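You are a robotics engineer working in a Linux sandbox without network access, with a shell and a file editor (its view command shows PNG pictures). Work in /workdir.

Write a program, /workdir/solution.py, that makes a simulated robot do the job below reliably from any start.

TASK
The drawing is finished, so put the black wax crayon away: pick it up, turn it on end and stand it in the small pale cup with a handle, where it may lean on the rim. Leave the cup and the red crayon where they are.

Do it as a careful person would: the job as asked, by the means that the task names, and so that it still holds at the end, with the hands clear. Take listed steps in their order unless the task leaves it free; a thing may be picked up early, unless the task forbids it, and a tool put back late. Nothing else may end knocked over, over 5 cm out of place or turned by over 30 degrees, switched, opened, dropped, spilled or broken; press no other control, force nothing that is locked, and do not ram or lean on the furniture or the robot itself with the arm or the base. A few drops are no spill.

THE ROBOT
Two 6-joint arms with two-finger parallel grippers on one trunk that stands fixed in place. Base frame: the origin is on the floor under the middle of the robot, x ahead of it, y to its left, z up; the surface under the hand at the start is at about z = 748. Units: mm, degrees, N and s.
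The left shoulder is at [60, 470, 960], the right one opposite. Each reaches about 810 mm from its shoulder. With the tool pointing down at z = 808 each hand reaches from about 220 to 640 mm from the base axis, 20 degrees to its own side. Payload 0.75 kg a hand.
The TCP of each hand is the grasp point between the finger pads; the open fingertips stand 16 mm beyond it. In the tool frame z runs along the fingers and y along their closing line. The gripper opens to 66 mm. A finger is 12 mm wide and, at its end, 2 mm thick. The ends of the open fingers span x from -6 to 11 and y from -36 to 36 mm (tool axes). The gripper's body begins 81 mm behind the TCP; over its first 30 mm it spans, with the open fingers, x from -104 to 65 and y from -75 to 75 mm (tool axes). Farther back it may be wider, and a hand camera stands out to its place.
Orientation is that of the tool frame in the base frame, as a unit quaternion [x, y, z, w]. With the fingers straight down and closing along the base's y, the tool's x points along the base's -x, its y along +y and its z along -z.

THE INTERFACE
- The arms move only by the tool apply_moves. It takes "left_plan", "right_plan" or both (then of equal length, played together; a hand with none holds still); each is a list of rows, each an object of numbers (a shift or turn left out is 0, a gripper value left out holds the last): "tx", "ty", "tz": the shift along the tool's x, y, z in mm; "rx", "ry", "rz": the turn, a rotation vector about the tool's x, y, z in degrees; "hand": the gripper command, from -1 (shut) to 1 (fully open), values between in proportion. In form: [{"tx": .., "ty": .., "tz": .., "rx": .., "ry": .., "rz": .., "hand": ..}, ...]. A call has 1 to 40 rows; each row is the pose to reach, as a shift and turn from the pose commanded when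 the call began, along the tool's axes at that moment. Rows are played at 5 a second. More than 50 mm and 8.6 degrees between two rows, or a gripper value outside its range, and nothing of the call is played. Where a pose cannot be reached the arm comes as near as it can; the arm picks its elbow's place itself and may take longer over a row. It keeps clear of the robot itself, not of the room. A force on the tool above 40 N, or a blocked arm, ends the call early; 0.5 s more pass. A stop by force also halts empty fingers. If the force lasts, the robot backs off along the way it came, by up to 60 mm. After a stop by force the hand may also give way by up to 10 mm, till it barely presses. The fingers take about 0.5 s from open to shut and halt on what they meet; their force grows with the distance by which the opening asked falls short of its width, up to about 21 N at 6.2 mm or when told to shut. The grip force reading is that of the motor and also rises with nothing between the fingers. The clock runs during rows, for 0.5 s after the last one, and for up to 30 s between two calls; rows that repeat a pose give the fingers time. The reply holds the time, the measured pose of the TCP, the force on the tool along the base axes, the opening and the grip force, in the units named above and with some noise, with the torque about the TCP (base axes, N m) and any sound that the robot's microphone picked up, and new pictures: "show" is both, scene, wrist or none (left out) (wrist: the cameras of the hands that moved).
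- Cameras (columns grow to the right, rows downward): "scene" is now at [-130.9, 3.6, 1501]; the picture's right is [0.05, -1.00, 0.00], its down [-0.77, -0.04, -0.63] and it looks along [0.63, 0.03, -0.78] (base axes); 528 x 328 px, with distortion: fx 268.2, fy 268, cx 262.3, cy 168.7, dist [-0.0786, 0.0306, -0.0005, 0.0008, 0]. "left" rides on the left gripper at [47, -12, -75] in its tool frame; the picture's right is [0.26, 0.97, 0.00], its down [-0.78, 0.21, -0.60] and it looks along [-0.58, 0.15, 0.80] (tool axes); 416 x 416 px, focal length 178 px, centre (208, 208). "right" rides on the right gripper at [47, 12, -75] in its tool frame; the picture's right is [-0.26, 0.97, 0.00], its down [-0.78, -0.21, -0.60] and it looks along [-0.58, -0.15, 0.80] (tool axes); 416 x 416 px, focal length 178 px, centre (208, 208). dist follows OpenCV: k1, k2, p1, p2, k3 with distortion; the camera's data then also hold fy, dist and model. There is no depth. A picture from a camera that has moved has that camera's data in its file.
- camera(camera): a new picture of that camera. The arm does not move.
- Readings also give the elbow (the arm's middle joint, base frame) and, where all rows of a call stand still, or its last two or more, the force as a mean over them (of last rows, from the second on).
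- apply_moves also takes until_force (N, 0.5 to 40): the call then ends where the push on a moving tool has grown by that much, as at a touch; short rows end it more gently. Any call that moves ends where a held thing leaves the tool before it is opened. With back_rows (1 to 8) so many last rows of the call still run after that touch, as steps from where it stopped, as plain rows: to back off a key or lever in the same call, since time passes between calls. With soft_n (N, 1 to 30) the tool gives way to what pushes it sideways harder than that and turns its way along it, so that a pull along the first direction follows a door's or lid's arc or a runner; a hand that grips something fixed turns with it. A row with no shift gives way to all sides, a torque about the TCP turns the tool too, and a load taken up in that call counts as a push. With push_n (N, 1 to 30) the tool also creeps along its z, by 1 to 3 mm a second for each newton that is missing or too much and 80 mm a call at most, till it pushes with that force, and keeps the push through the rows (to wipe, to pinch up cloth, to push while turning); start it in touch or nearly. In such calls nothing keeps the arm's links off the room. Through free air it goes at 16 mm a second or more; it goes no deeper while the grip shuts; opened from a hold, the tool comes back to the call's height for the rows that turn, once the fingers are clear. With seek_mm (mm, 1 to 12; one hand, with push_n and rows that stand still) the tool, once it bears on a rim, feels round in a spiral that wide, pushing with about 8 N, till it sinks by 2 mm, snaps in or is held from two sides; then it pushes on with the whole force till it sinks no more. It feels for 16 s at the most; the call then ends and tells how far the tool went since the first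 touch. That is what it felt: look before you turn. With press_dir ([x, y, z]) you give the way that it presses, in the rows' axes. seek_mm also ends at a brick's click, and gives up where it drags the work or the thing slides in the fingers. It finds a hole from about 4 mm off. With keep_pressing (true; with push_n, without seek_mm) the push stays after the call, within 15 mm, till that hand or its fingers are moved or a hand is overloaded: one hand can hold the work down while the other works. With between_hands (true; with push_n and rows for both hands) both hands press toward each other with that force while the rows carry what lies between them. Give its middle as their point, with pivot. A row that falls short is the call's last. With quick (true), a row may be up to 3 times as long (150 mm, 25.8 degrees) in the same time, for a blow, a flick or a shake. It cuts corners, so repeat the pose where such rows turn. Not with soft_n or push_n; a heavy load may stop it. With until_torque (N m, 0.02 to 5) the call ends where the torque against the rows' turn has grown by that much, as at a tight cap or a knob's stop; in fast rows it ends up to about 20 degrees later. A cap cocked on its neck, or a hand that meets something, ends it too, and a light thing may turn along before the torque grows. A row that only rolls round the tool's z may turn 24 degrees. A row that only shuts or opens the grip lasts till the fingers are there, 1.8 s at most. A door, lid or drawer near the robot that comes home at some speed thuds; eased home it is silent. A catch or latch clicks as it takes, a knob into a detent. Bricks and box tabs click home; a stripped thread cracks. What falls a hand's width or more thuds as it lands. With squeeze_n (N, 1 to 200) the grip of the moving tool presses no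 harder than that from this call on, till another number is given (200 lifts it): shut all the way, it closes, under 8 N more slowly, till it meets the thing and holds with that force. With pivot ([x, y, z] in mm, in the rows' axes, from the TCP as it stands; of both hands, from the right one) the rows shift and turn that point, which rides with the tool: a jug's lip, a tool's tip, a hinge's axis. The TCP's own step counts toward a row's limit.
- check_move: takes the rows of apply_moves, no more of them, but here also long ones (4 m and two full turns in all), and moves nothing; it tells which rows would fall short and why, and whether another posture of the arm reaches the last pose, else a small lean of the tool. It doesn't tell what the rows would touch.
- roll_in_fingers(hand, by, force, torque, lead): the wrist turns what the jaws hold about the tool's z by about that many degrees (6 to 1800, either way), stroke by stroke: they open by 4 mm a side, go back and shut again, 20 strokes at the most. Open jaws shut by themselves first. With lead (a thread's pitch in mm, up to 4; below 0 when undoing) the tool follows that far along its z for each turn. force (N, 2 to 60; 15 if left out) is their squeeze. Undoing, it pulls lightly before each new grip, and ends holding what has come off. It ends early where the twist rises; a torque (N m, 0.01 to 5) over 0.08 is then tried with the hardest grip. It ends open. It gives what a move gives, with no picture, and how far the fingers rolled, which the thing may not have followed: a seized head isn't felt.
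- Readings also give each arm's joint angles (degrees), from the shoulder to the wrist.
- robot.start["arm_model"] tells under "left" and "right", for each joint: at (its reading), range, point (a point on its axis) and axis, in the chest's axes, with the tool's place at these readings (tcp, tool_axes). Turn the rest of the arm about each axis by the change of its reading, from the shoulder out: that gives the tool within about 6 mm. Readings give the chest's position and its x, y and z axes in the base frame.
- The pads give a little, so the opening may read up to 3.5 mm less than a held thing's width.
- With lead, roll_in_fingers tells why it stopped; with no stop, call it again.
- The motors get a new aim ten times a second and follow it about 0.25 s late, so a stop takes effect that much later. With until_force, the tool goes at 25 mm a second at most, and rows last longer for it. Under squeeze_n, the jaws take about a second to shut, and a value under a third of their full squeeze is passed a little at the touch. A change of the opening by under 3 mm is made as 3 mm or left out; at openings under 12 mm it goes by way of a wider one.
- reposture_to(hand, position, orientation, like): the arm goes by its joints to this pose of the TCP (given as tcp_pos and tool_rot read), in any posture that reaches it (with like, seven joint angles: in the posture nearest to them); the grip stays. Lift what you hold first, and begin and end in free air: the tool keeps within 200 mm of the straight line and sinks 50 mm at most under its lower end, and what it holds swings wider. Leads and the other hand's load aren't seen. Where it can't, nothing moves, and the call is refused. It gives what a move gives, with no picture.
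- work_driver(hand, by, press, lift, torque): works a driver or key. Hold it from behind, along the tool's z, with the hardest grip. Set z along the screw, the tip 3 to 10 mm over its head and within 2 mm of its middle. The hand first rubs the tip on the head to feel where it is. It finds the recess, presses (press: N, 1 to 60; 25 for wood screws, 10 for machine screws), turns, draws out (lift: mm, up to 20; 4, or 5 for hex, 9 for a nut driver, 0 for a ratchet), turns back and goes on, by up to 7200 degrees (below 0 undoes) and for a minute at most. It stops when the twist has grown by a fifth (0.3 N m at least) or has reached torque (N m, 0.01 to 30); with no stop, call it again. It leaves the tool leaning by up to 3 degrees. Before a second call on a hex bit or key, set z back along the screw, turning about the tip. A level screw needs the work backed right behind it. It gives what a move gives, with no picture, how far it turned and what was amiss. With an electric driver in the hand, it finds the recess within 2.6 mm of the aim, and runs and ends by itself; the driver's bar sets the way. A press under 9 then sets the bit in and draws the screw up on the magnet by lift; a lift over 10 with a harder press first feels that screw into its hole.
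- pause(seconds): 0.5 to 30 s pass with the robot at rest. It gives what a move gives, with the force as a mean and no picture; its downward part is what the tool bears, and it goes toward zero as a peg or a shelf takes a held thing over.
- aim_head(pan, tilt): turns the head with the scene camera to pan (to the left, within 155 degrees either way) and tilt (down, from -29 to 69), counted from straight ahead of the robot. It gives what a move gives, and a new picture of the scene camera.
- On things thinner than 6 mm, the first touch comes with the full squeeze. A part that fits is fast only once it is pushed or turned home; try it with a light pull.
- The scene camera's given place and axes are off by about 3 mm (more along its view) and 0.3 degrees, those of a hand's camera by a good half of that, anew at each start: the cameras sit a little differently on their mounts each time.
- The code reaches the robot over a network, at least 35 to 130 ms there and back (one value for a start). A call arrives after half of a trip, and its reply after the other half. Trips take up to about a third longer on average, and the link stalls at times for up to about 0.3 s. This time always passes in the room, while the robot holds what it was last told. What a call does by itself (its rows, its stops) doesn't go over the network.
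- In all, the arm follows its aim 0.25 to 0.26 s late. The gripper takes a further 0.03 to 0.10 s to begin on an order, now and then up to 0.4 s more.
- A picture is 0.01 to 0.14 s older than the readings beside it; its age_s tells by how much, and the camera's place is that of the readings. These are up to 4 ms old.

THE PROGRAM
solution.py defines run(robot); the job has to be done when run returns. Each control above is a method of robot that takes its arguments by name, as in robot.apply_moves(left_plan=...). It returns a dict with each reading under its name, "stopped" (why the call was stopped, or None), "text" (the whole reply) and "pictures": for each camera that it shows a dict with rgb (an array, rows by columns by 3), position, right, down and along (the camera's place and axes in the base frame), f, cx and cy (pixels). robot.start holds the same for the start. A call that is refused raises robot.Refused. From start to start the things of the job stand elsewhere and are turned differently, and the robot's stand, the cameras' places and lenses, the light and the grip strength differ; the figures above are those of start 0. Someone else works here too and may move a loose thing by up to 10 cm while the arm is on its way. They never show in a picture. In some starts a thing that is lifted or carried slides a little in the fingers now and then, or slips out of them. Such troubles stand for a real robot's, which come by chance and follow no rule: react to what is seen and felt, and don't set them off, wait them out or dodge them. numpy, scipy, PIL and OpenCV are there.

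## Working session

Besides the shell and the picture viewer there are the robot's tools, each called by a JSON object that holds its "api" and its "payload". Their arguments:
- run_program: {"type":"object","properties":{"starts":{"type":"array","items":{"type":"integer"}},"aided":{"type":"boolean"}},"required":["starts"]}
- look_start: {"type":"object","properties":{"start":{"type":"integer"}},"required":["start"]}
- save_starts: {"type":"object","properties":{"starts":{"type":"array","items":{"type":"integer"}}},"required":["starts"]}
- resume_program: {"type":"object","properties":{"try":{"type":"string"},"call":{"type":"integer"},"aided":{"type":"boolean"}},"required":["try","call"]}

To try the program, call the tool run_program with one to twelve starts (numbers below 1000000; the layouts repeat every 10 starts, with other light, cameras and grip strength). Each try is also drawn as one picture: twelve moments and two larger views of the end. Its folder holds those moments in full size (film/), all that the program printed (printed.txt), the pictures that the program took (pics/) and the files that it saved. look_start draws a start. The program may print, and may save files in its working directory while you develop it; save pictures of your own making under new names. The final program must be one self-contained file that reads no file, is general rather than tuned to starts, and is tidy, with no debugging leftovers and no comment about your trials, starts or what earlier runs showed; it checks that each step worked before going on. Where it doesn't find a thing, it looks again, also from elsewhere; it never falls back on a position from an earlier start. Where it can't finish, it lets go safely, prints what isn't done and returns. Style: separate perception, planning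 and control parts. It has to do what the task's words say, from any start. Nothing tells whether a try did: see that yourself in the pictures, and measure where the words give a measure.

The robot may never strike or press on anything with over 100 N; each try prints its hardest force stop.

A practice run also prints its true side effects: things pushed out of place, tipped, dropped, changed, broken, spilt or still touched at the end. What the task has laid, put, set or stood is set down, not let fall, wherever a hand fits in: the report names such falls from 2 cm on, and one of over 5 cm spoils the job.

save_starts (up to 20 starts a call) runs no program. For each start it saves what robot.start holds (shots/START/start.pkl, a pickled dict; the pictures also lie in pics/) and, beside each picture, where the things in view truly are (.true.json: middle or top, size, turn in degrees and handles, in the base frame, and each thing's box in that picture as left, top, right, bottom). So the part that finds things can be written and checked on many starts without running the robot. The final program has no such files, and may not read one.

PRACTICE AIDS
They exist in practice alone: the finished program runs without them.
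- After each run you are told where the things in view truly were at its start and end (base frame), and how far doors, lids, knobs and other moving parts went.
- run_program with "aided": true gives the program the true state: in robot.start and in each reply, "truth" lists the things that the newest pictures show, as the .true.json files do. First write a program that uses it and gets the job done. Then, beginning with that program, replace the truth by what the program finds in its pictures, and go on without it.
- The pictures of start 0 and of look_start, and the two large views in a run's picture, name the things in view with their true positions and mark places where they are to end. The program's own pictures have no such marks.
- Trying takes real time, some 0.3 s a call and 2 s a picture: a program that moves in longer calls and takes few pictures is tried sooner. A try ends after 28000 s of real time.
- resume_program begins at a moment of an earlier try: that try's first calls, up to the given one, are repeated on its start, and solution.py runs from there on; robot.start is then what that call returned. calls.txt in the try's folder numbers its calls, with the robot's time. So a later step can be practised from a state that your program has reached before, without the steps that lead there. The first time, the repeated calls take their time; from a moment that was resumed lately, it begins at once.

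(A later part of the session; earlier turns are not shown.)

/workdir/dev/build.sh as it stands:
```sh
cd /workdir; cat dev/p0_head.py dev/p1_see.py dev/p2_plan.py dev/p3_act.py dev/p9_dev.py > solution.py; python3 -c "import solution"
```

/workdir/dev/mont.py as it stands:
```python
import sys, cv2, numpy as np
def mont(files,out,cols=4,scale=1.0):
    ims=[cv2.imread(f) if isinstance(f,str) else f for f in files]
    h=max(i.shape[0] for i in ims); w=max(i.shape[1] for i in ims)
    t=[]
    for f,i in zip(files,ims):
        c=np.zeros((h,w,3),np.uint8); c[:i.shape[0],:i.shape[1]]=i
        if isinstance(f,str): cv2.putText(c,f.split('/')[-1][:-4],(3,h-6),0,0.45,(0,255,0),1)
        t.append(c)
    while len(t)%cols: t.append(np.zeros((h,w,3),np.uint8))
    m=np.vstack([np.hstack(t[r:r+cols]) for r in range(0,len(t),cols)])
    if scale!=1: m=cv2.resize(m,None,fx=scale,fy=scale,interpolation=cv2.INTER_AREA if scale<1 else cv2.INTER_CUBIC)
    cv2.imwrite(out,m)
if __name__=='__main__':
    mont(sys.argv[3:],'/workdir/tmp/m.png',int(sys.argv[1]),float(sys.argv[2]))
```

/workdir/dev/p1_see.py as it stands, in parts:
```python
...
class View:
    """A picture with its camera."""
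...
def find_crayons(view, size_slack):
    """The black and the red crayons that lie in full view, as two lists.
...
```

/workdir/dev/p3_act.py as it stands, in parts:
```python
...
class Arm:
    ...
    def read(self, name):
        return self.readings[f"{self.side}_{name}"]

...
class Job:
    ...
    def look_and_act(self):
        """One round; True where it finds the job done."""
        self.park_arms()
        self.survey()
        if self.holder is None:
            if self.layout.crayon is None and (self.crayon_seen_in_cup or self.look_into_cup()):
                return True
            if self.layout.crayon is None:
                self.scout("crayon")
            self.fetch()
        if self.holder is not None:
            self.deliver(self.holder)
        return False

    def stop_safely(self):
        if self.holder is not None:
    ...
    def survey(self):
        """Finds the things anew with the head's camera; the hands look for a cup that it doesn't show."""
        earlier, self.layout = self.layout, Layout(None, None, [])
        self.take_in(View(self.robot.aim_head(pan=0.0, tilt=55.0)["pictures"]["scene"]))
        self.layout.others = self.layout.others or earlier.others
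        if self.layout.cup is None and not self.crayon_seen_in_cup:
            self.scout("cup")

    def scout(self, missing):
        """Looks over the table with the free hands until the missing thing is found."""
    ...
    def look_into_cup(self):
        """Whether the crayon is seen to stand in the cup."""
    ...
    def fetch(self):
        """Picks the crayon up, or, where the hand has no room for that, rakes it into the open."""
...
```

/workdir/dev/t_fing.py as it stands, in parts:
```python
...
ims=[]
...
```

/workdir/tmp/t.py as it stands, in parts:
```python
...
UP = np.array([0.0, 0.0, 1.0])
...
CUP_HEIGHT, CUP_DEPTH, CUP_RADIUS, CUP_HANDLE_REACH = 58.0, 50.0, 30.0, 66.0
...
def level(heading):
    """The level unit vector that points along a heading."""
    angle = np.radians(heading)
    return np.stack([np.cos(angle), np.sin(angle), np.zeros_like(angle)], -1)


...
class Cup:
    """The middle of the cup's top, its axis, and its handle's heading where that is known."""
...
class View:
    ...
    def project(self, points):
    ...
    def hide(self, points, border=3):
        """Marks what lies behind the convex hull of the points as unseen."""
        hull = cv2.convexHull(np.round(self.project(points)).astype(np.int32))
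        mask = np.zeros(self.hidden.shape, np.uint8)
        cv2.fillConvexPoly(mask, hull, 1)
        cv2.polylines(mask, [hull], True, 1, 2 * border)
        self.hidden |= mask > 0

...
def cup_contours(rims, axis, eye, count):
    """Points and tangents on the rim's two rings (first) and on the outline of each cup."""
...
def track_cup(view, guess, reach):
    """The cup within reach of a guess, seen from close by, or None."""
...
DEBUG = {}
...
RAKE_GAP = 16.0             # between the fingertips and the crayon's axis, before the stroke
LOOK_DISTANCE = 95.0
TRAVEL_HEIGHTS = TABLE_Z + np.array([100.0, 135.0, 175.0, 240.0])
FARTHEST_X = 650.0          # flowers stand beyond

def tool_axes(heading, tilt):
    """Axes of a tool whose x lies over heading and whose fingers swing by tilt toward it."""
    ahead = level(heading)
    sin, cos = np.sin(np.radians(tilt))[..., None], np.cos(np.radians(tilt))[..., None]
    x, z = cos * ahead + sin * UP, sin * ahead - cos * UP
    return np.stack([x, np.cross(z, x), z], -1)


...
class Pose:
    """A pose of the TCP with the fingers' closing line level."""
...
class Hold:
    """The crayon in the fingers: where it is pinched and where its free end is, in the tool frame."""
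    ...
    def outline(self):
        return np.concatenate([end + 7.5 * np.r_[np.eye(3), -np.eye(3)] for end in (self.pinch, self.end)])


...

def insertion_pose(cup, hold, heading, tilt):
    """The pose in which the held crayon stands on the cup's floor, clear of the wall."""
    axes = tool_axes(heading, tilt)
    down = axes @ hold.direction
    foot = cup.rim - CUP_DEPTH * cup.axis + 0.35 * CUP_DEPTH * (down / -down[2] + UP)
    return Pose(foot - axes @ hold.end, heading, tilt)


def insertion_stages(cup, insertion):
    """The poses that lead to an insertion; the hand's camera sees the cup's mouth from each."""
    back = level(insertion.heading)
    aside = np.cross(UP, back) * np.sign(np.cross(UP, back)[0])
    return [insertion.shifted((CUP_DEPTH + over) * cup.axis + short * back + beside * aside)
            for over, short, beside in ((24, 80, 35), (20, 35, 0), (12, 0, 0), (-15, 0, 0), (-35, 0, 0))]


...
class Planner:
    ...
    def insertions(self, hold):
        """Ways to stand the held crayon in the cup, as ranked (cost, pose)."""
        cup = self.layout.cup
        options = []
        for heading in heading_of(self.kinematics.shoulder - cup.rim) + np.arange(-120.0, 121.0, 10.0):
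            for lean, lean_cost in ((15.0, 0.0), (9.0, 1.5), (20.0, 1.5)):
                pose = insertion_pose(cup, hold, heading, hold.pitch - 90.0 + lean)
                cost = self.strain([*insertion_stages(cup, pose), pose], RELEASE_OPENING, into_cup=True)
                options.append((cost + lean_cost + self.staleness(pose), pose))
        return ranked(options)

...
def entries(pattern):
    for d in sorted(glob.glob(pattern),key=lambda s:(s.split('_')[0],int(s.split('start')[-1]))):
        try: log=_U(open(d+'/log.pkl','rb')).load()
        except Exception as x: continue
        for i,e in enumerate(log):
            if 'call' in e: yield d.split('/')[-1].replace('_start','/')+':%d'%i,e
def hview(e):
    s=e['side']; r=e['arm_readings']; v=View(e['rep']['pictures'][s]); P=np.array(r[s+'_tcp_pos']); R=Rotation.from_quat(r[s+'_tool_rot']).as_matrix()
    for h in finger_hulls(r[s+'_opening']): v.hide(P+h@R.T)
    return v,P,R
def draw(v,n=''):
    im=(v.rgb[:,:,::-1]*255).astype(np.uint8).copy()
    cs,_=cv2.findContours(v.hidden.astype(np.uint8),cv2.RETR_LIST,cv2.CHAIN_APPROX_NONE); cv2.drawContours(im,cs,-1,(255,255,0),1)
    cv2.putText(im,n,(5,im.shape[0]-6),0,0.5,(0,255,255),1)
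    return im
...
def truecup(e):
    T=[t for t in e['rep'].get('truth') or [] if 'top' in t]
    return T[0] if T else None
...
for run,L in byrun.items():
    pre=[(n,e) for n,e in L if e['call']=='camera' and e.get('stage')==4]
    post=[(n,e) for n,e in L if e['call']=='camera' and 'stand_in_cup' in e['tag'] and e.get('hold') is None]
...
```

```bash
cd /workdir && sed -i "s/and e.get('stage')==4\]/and e.get('stage')==4 and e.get('hold') is not None]/" dev/t_off.py && cat dev/p0_head.py dev/p1_see.py dev/p2_plan.py dev/t_log.py dev/t_off.py > tmp/t.py && python3 tmp/t.py 'runs/01[01]_*'; grep -h "cr \[" runs/011_start20/trace.txt runs/011_start24/trace.txt runs/011_start14/trace.txt runs/011_start29/trace.txt | cut -c1-150; grep -h length runs/011_*/trace.txt | cut -c20-45 | tr -d "a-z().,' " | tr '\n' ' '
```

```text
010/14 r tilt -34 pitch 39 len 61 believed [ 8.5  1.2 56.2] true [17.2  1.2 46. ] sunk 0 F 0 end [-7.1 -0.2 37. ] cup [1. 1.] 0.0 axis [-2.  -0.7 57. ]
010/15 l tilt -49 pitch 25 len 70 believed [ 7.1  0.1 54.9] true [ 5.7 -1.  63. ] sunk 0 F 0 end [12.4 -1.7 39. ] cup [0. 0.] 0.0 axis [-3.9  0.1 56.9]
010/17 r tilt -48 pitch 25 len 71 believed [ 7.8  1.3 56.1] true [10.   5.5 60. ] sunk 0 F 0 end [14.9  4.8 41. ] cup [-1. -1.] 2.0 axis [-0.9 -2.3 56.9]
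010/18 r tilt -53 pitch 25 len 70 believed [ 5.2 -2.2 58.5] true [ 5.3 -4.9 61. ] sunk 0 F 0 end [-14.8   1.5  41. ] cup [ 1. -1.] -2.0 axis [ 0.   2.9 56.9]
010/19 r tilt -52 pitch 24 len 67 believed [ 5.   0.6 57.6] true [ 4.2  0.7 58. ] sunk 0 F 0 end [ 3.  -0.9 33. ] cup [0. 0.] 0.0 axis [ 2.1 -0.7 57. ]
010/21 r tilt -49 pitch 27 len 69 believed [ 6.3 -0.6 56.2] true [ 4.4  0.5 60. ] sunk 0 F 0 end [ 3.2  3.1 33. ] cup [0. 0.] 0.0 axis [-1.9 -0.  57. ]
010/22 l tilt -44 pitch 29 len 67 believed [10.6  2.6 57.7] true [13.3  5.3 60. ] sunk 0 F 0 end [14.4  4.5 41. ] cup [0. 0.] 0.0 axis [-3.9 -2.2 56.8]
010/25 l tilt -67 pitch 8 len 68 believed [ 8.8 -1.5 60.3] true [ 8.6 -2.5 62. ] sunk 0 F 0 end [13.3 -0.6 38. ] cup [0. 0.] 0.0 axis [-1.2  0.6 57. ]
011/13 l tilt -48 pitch 26 len 70 believed [ 4.5  2.1 57.1] true [ 0.5  4.4 61. ] sunk 20 F 10 end [11.6  3.2 38. ] cup [0. 0.] 0.0 axis [-0.7 -2.6 56.9]
011/14 r tilt -51 pitch 21 len 68 believed [ 9.6  0.5 56.2] true [17.2  1.2 57. ] sunk 16 F 10 end [17.1  0.2 42. ] cup [0. 0.] 0.0 axis [-2.3 -1.2 56.9]
011/16 r tilt -47 pitch 29 len 68 believed [ 5.   2.2 56.7] true [ 4.1  3.5 59. ] sunk 19 F 10 end [-0.4  3.6 33. ] cup [-2.  0.] 4.0 axis [ 1.4 -2.2 56.9]
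011/18 l tilt -58 pitch 18 len 67 believed [ 3.3  0.5 56.3] true [-2.8  0.1 63. ] sunk 21 F 6 end [ 2.7 -3.  33. ] cup [0. 0.] 0.0 axis [ 0.  -0.3 57. ]
011/20 r tilt -43 pitch 32 len 65 believed [ 5.6  0.8 63.6] true [ 7.8  1.9 61. ] sunk 20 F 10 end [15.4  1.6 40. ] cup [0. 0.] 0.0 axis [-0.9 -0.8 57. ]
011/23 r tilt -43 pitch 32 len 64 believed [ 3.9 -1.7 56.7] true [ 9.1 -4.9 51. ] sunk 10 F 12 end [14.1 -5.8 41. ] cup [-1. -1.] -3.0 axis [ 4.6  2.4 56.8]
011/24 r tilt -53 pitch 22 len 68 believed [ 6.7  1.1 56.3] true [ 9.2  1.1 59. ] sunk 18 F 10 end [14.2  1.6 40. ] cup [0. 0.] 0.0 axis [-0.7 -0.6 57. ]
011/26 r tilt -54 pitch 22 len 68 believed [ 3.9  1.2 55.2] true [ 2.4  4.4 57. ] sunk 16 F 9 end [ 1.8  1.3 33. ] cup [-1.  0.] 1.0 axis [ 1.7 -1.3 57. ]
011/27 r tilt -55 pitch 17 len 72 believed [10.4  1.7 57.5] true [13.8  3.9 61. ] sunk 21 F 10 end [15.7  3.6 40. ] cup [0. 0.] 0.0 axis [-1.8 -1.7 56.9]
011/28 l tilt -58 pitch 18 len 67 believed [ 3.   1.4 57.1] true [ 2.9  2.7 59. ] sunk 19 F 11 end [ 2.8 -1.5 33. ] cup [0. 0.] 0.0 axis [ 0.5  0.  57. ]
011/29 r tilt -44 pitch 25 len 66 believed [ 7.1 -0.1 55.3] true [ 8.7  3.6 56. ] sunk 17 F 9 end [11.5  4.  38. ] cup [0. 0.] 1.0 axis [ 0.5  0.4 57. ]
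011/30 r tilt -53 pitch 20 len 69 believed [ 6.   0.3 56.2] true [ 4.1 -0.2 59. ] sunk 18 F 12 end [12.3  4.6 38. ] cup [-1.  0.] 1.0 axis [-0.1 -1.7 57. ]
8 camera look<come_down<fetch right None cr [298.5 -24.  753.5] 167 ([301.0, -27.0, 753.0], 77.0, 0) ([415.0, 116.0, 755.0], 92.0, None)
10 camera look<come_down<fetch right None cr [299.4 -31.6 740.3] -15 ([241.0, -48.0, 754.0], -108.0, 99) ([415.0, 116.0, 755.0], 92.0, None)
17 camera look<come_down<fetch right None cr [241.6 -46.6 753.5] 162 ([241.0, -48.0, 754.0], -108.0, 99) ([415.0, 116.0, 755.0], 92.0, None)
20 camera look<come_down<fetch right None cr [241.2 -53.6 740.9] -21 ([241.0, -48.0, 754.0], -108.0, 99) ([415.0, 116.0, 755.0], 92.0, None)
22 camera look<come_down<fetch right None cr [239.3 -51.9 744.2] -20 ([241.0, -48.0, 754.0], -108.0, 99) ([415.0, 116.0, 755.0], 92.0, None)
8 camera look<come_down<fetch right None cr [ 324.9 -248.9  753.5] -160 ([330.0, -246.0, 753.0], -69.0, 0) ([277.0, 10.0, 755.0], -150.0, None)
10 camera look<come_down<fetch right None cr [ 328.1 -239.7  748.1] 18 ([397.0, -283.0, 754.0], 106.0, 127) ([277.0, 10.0, 755.0], -150.0, None)
17 camera look<come_down<fetch right None cr [ 409.2 -291.6  753.5] -165 ([413.0, -290.0, 754.0], 106.0, 118) ([277.0, 10.0, 755.0], -150.0, None)
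19 camera look<come_down<fetch right None cr [ 413.1 -284.2  749.3] 13 ([413.0, -290.0, 754.0], 106.0, 118) ([277.0, 10.0, 755.0], -150.0, None)
21 camera look<come_down<fetch right None cr [ 412.9 -286.9  748.6] 13 ([413.0, -290.0, 754.0], 106.0, 118) ([277.0, 10.0, 755.0], -150.0, None)
8 camera look<come_down<fetch right None cr [ 328.5 -239.1  753.5] -159 ([330.0, -246.0, 753.0], -69.0, 0) ([277.0, 10.0, 755.0], -150.0, None)
10 camera look<come_down<fetch right None cr [ 328.4 -236.7  743.8] 19 ([408.0, -208.0, 754.0], -69.0, 73) ([277.0, 10.0, 755.0], -150.0, None)
17 camera look<come_down<fetch right None cr [ 401.1 -202.1  753.5] -160 ([408.0, -208.0, 754.0], -69.0, 73) ([277.0, 10.0, 755.0], -150.0, None)
19 camera look<come_down<fetch right None cr [ 407.5 -199.6  745.2] 19 ([408.0, -208.0, 754.0], -69.0, 73) ([277.0, 10.0, 755.0], -150.0, None)
21 camera look<come_down<fetch right None cr [ 408.9 -202.3  747.9] 18 ([408.0, -208.0, 754.0], -69.0, 73) ([277.0, 10.0, 755.0], -150.0, None)
8 camera look<come_down<fetch right None cr [304.2 -12.1 753.5] 76 ([306.0, -14.0, 753.0], -14.0, 0) ([328.0, 117.0, 755.0], -92.0, None)
10 camera look<come_down<fetch right None cr [309.9 -24.8 747. ] -106 ([320.0, -64.0, 754.0], -7.0, 1) ([328.0, 117.0, 755.0], -92.0, None)
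17 camera look<come_down<fetch right None cr [317.9 -62.5 753.5] 84 ([320.0, -64.0, 754.0], -7.0, 1) ([328.0, 117.0, 755.0], -92.0, None)
19 camera look<come_down<fetch right None cr [322.9 -72.2 748.9] -99 ([320.0, -64.0, 754.0], -7.0, 1) ([328.0, 117.0, 755.0], -92.0, None)
21 camera look<come_down<fetch right None cr [325.1 -73.5 748.2] -100 ([320.0, -64.0, 754.0], -7.0, 1) ([328.0, 117.0, 755.0], -92.0, None)
64695} 64700: 64710: 64650} 64650: 64640: 64690: 64680} 64660: 64670: 64660} 64650: 64655: 64620} 64620: 64625: 64580} 64575: 64580: 64675} 64675: 64680: 64695} 64680: 64685: 64700} 64695: 64755: 64660} 64655: 64655: 64590} 64625: 64635: 64645: 64685} 64690: 64700: 
```

```bash
cd /workdir && python3 - <<'EOF'
s=open('dev/p2_plan.py').read()
old=s[s.index("def insertion_pose"):s.index("def insertion_stages")]
new='''def insertion_pose(cup, hold, heading, tilt):
    """The pose in which the held crayon stands on the cup's floor, just short of the rim that it is to lean on."""
    axes = tool_axes(heading, tilt)
    down = axes @ hold.direction
    passage = cup.rim - PASSAGE_OFFSET * level(heading)
    return Pose(passage + CUP_DEPTH * down / -(down @ cup.axis) - axes @ hold.end, heading, tilt)


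'''
s=s.replace(old,new)
s=s.replace("LOOK_DISTANCE = 95.0\n","LOOK_DISTANCE = 95.0\nPASSAGE_OFFSET = 13.0       # of the crayon from the middle of the cup's mouth, away from the hand\n")
s=s.replace("((15.0, 0.0), (9.0, 1.5), (20.0, 1.5))","((12.0, 0.0), (8.0, 1.5), (17.0, 1.0), (22.0, 3.0))")
open('dev/p2_plan.py','w').write(s)
s=open('dev/p3_act.py').read()
old=s[s.index("        self.survey()\n        if self.holder is None:"):s.index("        if self.holder is not None:\n            self.deliver")]
new='''        self.survey()
        if self.crayon_seen_in_cup and self.layout.crayon is None:
            return True
        if self.layout.cup is None:
            self.scout("cup")
        if self.holder is None:
            if self.layout.crayon is None and self.look_into_cup():
                return True
            if self.layout.crayon is None:
                self.scout("crayon")
            self.fetch()
'''
s=s.replace(old,new)
s=s.replace('''        """Finds the things anew with the head's camera; the hands look for a cup that it doesn't show."""''','''        """Finds the things anew with the head's camera."""''')
s=s.replace('''        if self.layout.cup is None and not self.crayon_seen_in_cup:
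            self.scout("cup")
''','')
open('dev/p3_act.py','w').write(s)
EOF
cat > dev/t_neg.py <<'EOF'
rng=np.random.default_rng(0); pos=[]; neg=[]; ims=[]
for n,e in entries(sys.argv[1]):
    if e['call']=='camera' and 'steer_into_cup' in e['tag'] and e.get('stage') in (None,1,2):
        v,P,R=hview(e); v.hide(P+Hold(*e['hold']).outline()@R.T,2)
        t=np.r_[truecup(e)['top'][:2],806.]; reach={None:45.,1:25.,2:15.}[e['stage']]
        g=Cup(t,UP) if e['stage'] is None else Cup(*e['cup'])
        c=track_cup(v,g,reach); pos.append(DEBUG['track'][:3])
        for k in range(2):
            g2=replace(g,rim=g.rim+rng.uniform(reach,100)*level(rng.uniform(0,360)))
            c2=track_cup(v,g2,reach)
            if c2 is not None and np.linalg.norm(c2.rim-c.rim)>8:
                print(n,reach,(g2.rim-g.rim),c2.rim-c.rim,np.array(DEBUG['track'][:3])*100); neg.append(DEBUG['track'][:3])
                im=draw(v,n)
                for p in v.project(cup_contours(c2.rim[None],c2.axis,v.position,48)[0][0]): cv2.circle(im,tuple(p.astype(int)),1,(0,255,0),-1)
                ims.append(im)
pos=np.array(pos)*100; print(len(pos),np.sort(pos,0)[:6].T)
if ims: mont(ims[:12],'tmp/m.png',4,.9)
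EOF
cat dev/p0_head.py dev/p1_see.py dev/p2_plan.py dev/t_log.py dev/t_neg.py > tmp/t.py && time python3 tmp/t.py 'runs/011_*'
```

```text
011/14:37 25.0 [-45.3 -60.1   0. ] [-27.  -46.8  -0.7] [43.8 35.9 14.5]
011/18:28 45.0 [-33.4  68.8   0. ] [-23.5  55.5  23.1] [83.3 47.9 27.3]
011/18:28 45.0 [-40.8  66.1   0. ] [-24.5  55.2  22.5] [83.3 47.7 26. ]
011/18:31 25.0 [ 42.  -34.6   0. ] [ 33.3 -27.1 -33.1] [93.8 35.1  2.4]
011/24:35 25.0 [-81.8   1.3   0. ] [-59.3  -0.3 -14.4] [78.1 30.5  4.8]
011/27:25 45.0 [ 7.9 71.   0. ] [-1.9  6.  -5.5] [85.4 56.6 44.6]
011/28:25 45.0 [84.1  8.5  0. ] [46.1 24.5 34.3] [64.6 43.9 27.5]
011/28:30 15.0 [-40.1  18.8   0. ] [-61.8  24.7   7.5] [76.  38.  12.6]
011/28:30 15.0 [-89.8 -37.    0. ] [-94.9 -45.7  -2.8] [100.   55.4  49.8]
011/29:34 45.0 [ 3.1 59.2  0. ] [ 16.7  16.9 -14.6] [67.7 51.8 41.4]
38 [[45.8 51.  51.  52.1 54.2 54.2]
 [47.3 48.2 49.2 51.8 52.5 53.9]
 [37.4 38.2 39.1 41.2 41.2 42. ]]
real	3m15.719s
user	2m48.242s
sys	0m19.380s
```

```bash
cd /workdir && cat > dev/t_red.py <<'EOF'
ims=[]
for n,e in entries(sys.argv[1]):
    if e['call']=='aim_head' and n.endswith(':5'):
        view=View(e['rep']['pictures']['scene'])
        t=[t for t in e['rep']['truth'] if t['name']=='wax crayon' and t['yaw']==-170][0]
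        smooth = cv2.GaussianBlur(view.rgb, (0, 0), 0.7); red, green = smooth[..., 0], smooth[..., 1]
        hue = (green + 0.03) / (red + 0.03); k=np.ones((15,15),np.uint8); r=hue/(cv2.morphologyEx(hue, cv2.MORPH_CLOSE, k) + 0.01)
        warm = view.warmth > 0.07; wl = np.median(np.r_[red[warm & (red > 0.25)], 1.0])
        p=view.project(np.array(t['centre'])).round().astype(int); w=np.s_[p[1]-5:p[1]+6,p[0]-5:p[0]+6]
        i=np.argsort(r[w].ravel())[:15]
        print(n,len(find_crayons(view,.35)[1]),'ratio %.2f hue %.2f red %.2f r-g %.2f'%(r[w].ravel()[i].mean(),hue[w].ravel()[i].mean(),red[w].ravel()[i].mean()/wl,(red-green)[w].ravel()[i].mean()/wl))
EOF
cat dev/p0_head.py dev/p1_see.py dev/p2_plan.py dev/t_log.py dev/t_red.py > tmp/t2.py && python3 tmp/t2.py 'runs/01[01]_*'
```

```text
010/13:5 1 ratio 0.49 hue 0.33 red 0.45 r-g 0.33
010/14:5 1 ratio 0.49 hue 0.32 red 0.46 r-g 0.35
010/15:5 1 ratio 0.52 hue 0.38 red 0.65 r-g 0.43
010/16:5 1 ratio 0.48 hue 0.29 red 0.53 r-g 0.40
010/17:5 1 ratio 0.47 hue 0.33 red 0.55 r-g 0.39Traceback (most recent call last):
  File "/workdir/tmp/t2.py", line 825, in <module>
    t=[t for t in e['rep']['truth'] if t['name']=='wax crayon' and t['yaw']==-170][0]
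      ~~~~~~~~~~~~~~~~~~~~~~~~~~~~~~~~~~~~~~~~~~~~~~~~~~~~~~~~~~~~~~~~~~~~~~~~~~~~^^^
IndexError: list index out of range
```

View /workdir/tmp/m.png

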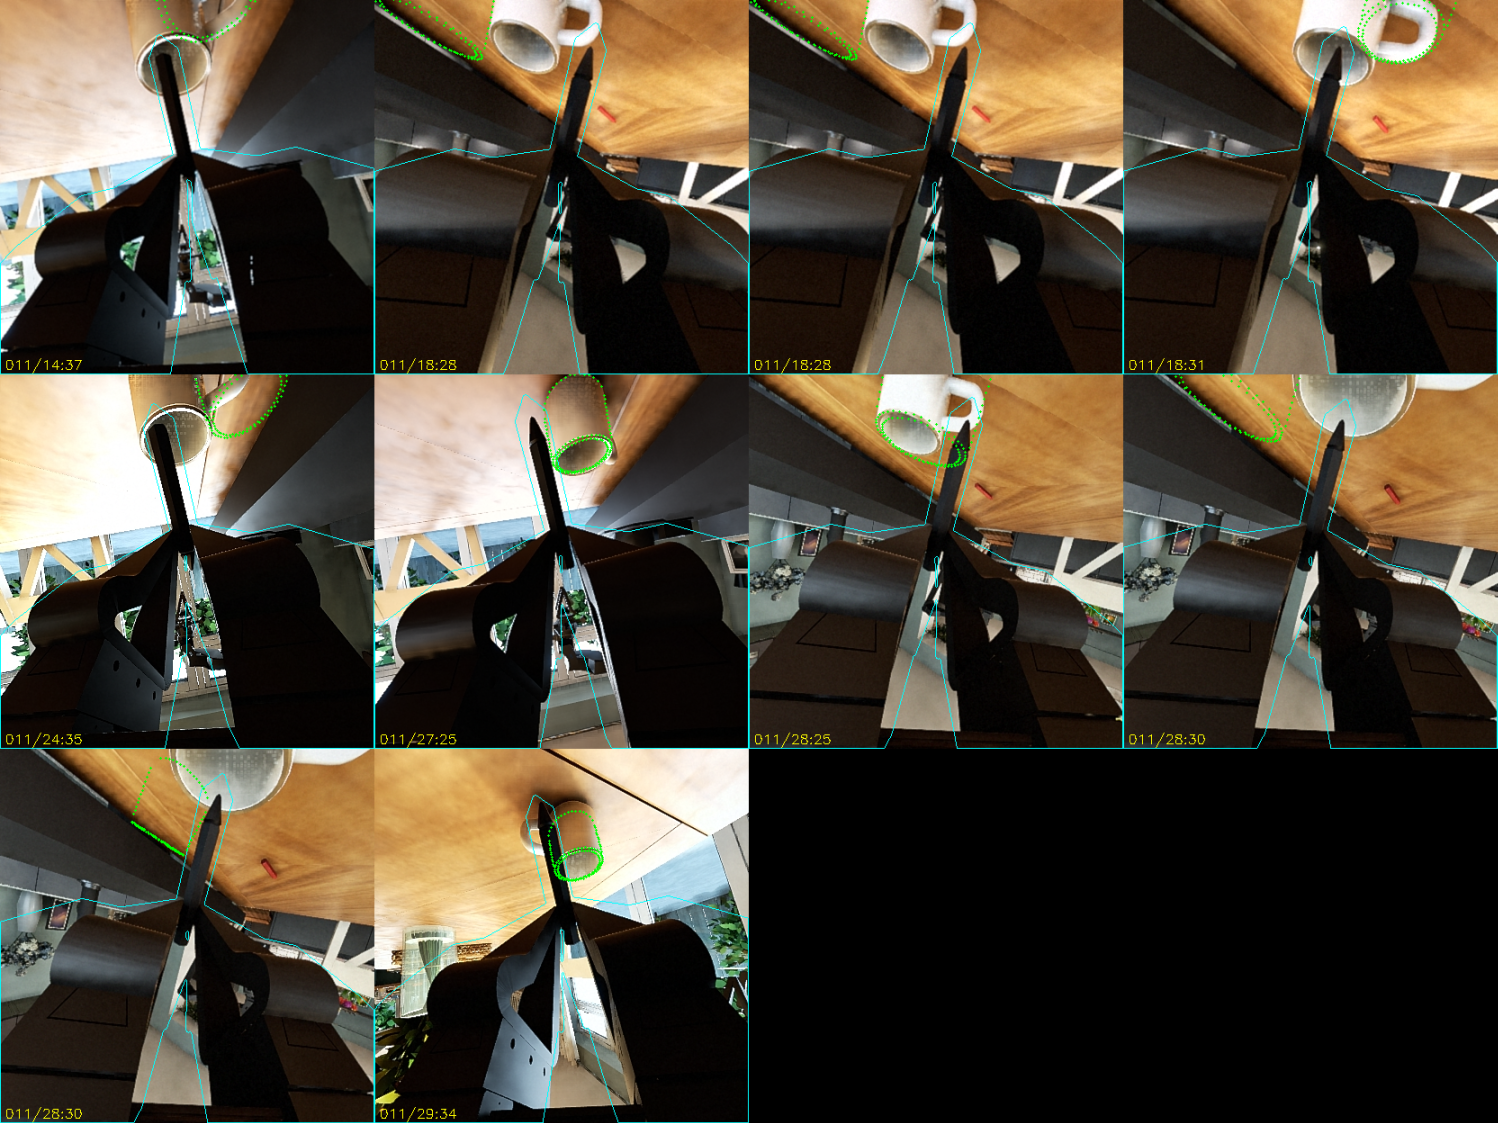

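View /workdir/runs/011_start18/film.png

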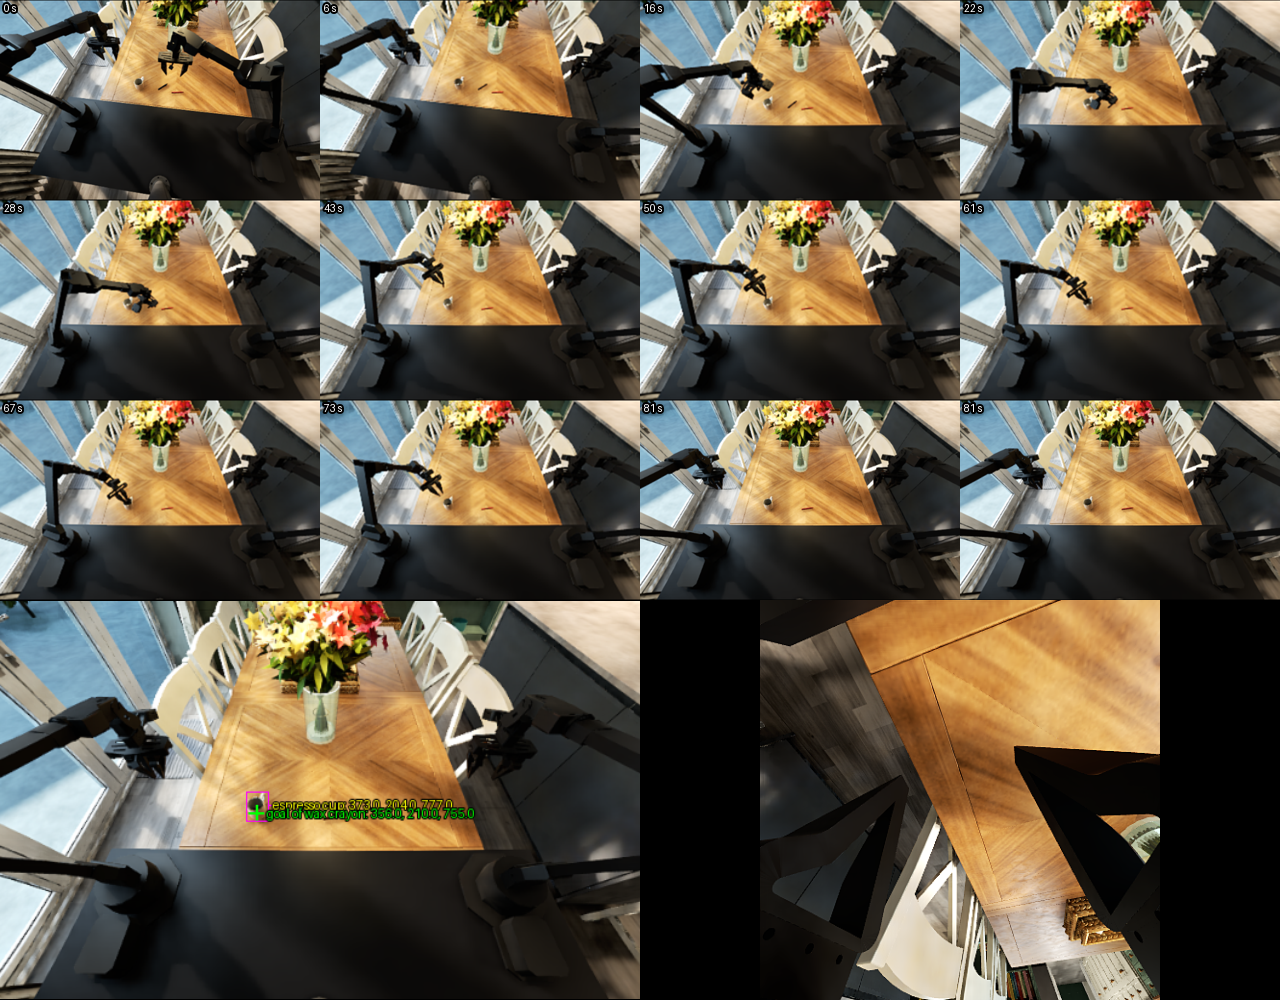

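```bash
cd /workdir && sed -i "s/t=\[t for t in e\['rep'\]\['truth'\] if t\['name'\]=='wax crayon' and t\['yaw'\]==-170\]\[0\]/t=([t for t in e['rep']['truth'] if t['name']=='wax crayon' and t['yaw']==-170]+[dict(centre=[340,-52,753])])[0]/" dev/t_red.py && cat dev/p0_head.py dev/p1_see.py dev/p2_plan.py dev/t_log.py dev/t_red.py > tmp/t2.py && python3 tmp/t2.py 'runs/01[01]_*'; python3 - <<'EOF'
import cv2,glob,sys
sys.path.insert(0,'/workdir/dev'); from mont import mont
ims=[]
for r in ('010_start18','011_start18','011_start28'):
    f=sorted(glob.glob(f'/workdir/runs/{r}/pics/*scene.png'))[1]; im=cv2.imread(f)[150:210,220:320]; ims.append(cv2.resize(im,None,fx=5,fy=5,interpolation=cv2.INTER_NEAREST))
mont(ims,'/workdir/tmp/m.png',3)
EOF
```

```text
010/13:5 1 ratio 0.49 hue 0.33 red 0.45 r-g 0.33
010/14:5 1 ratio 0.49 hue 0.32 red 0.46 r-g 0.35
010/15:5 1 ratio 0.52 hue 0.38 red 0.65 r-g 0.43
010/16:5 1 ratio 0.48 hue 0.29 red 0.53 r-g 0.40
010/17:5 1 ratio 0.47 hue 0.33 red 0.55 r-g 0.39
010/18:5 0 ratio 0.65 hue 0.51 red 0.69 r-g 0.35
010/19:5 1 ratio 0.51 hue 0.34 red 0.51 r-g 0.36
010/20:5 1 ratio 0.47 hue 0.34 red 0.57 r-g 0.40
010/21:5 1 ratio 0.53 hue 0.35 red 0.55 r-g 0.38
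010/22:5 1 ratio 0.61 hue 0.44 red 0.59 r-g 0.35
010/25:5 1 ratio 0.63 hue 0.44 red 0.62 r-g 0.37
010/26:5 1 ratio 0.60 hue 0.46 red 0.57 r-g 0.33
011/13:5 1 ratio 0.49 hue 0.33 red 0.45 r-g 0.33
011/14:5 1 ratio 0.50 hue 0.32 red 0.46 r-g 0.34
011/16:5 1 ratio 0.49 hue 0.30 red 0.56 r-g 0.42
011/18:5 0 ratio 0.65 hue 0.51 red 0.69 r-g 0.35
011/20:5 1 ratio 0.47 hue 0.34 red 0.57 r-g 0.40
011/23:5 1 ratio 0.58 hue 0.41 red 0.58 r-g 0.36
011/24:5 1 ratio 0.53 hue 0.35 red 0.51 r-g 0.36
011/26:5 1 ratio 0.60 hue 0.46 red 0.56 r-g 0.32
011/27:5 1 ratio 0.47 hue 0.31 red 0.56 r-g 0.41
011/28:5 1 ratio 0.61 hue 0.42 red 0.60 r-g 0.38
011/29:5 1 ratio 0.43 hue 0.30 red 0.50 r-g 0.38
011/30:5 1 ratio 0.51 hue 0.37 red 0.55 r-g 0.37
```

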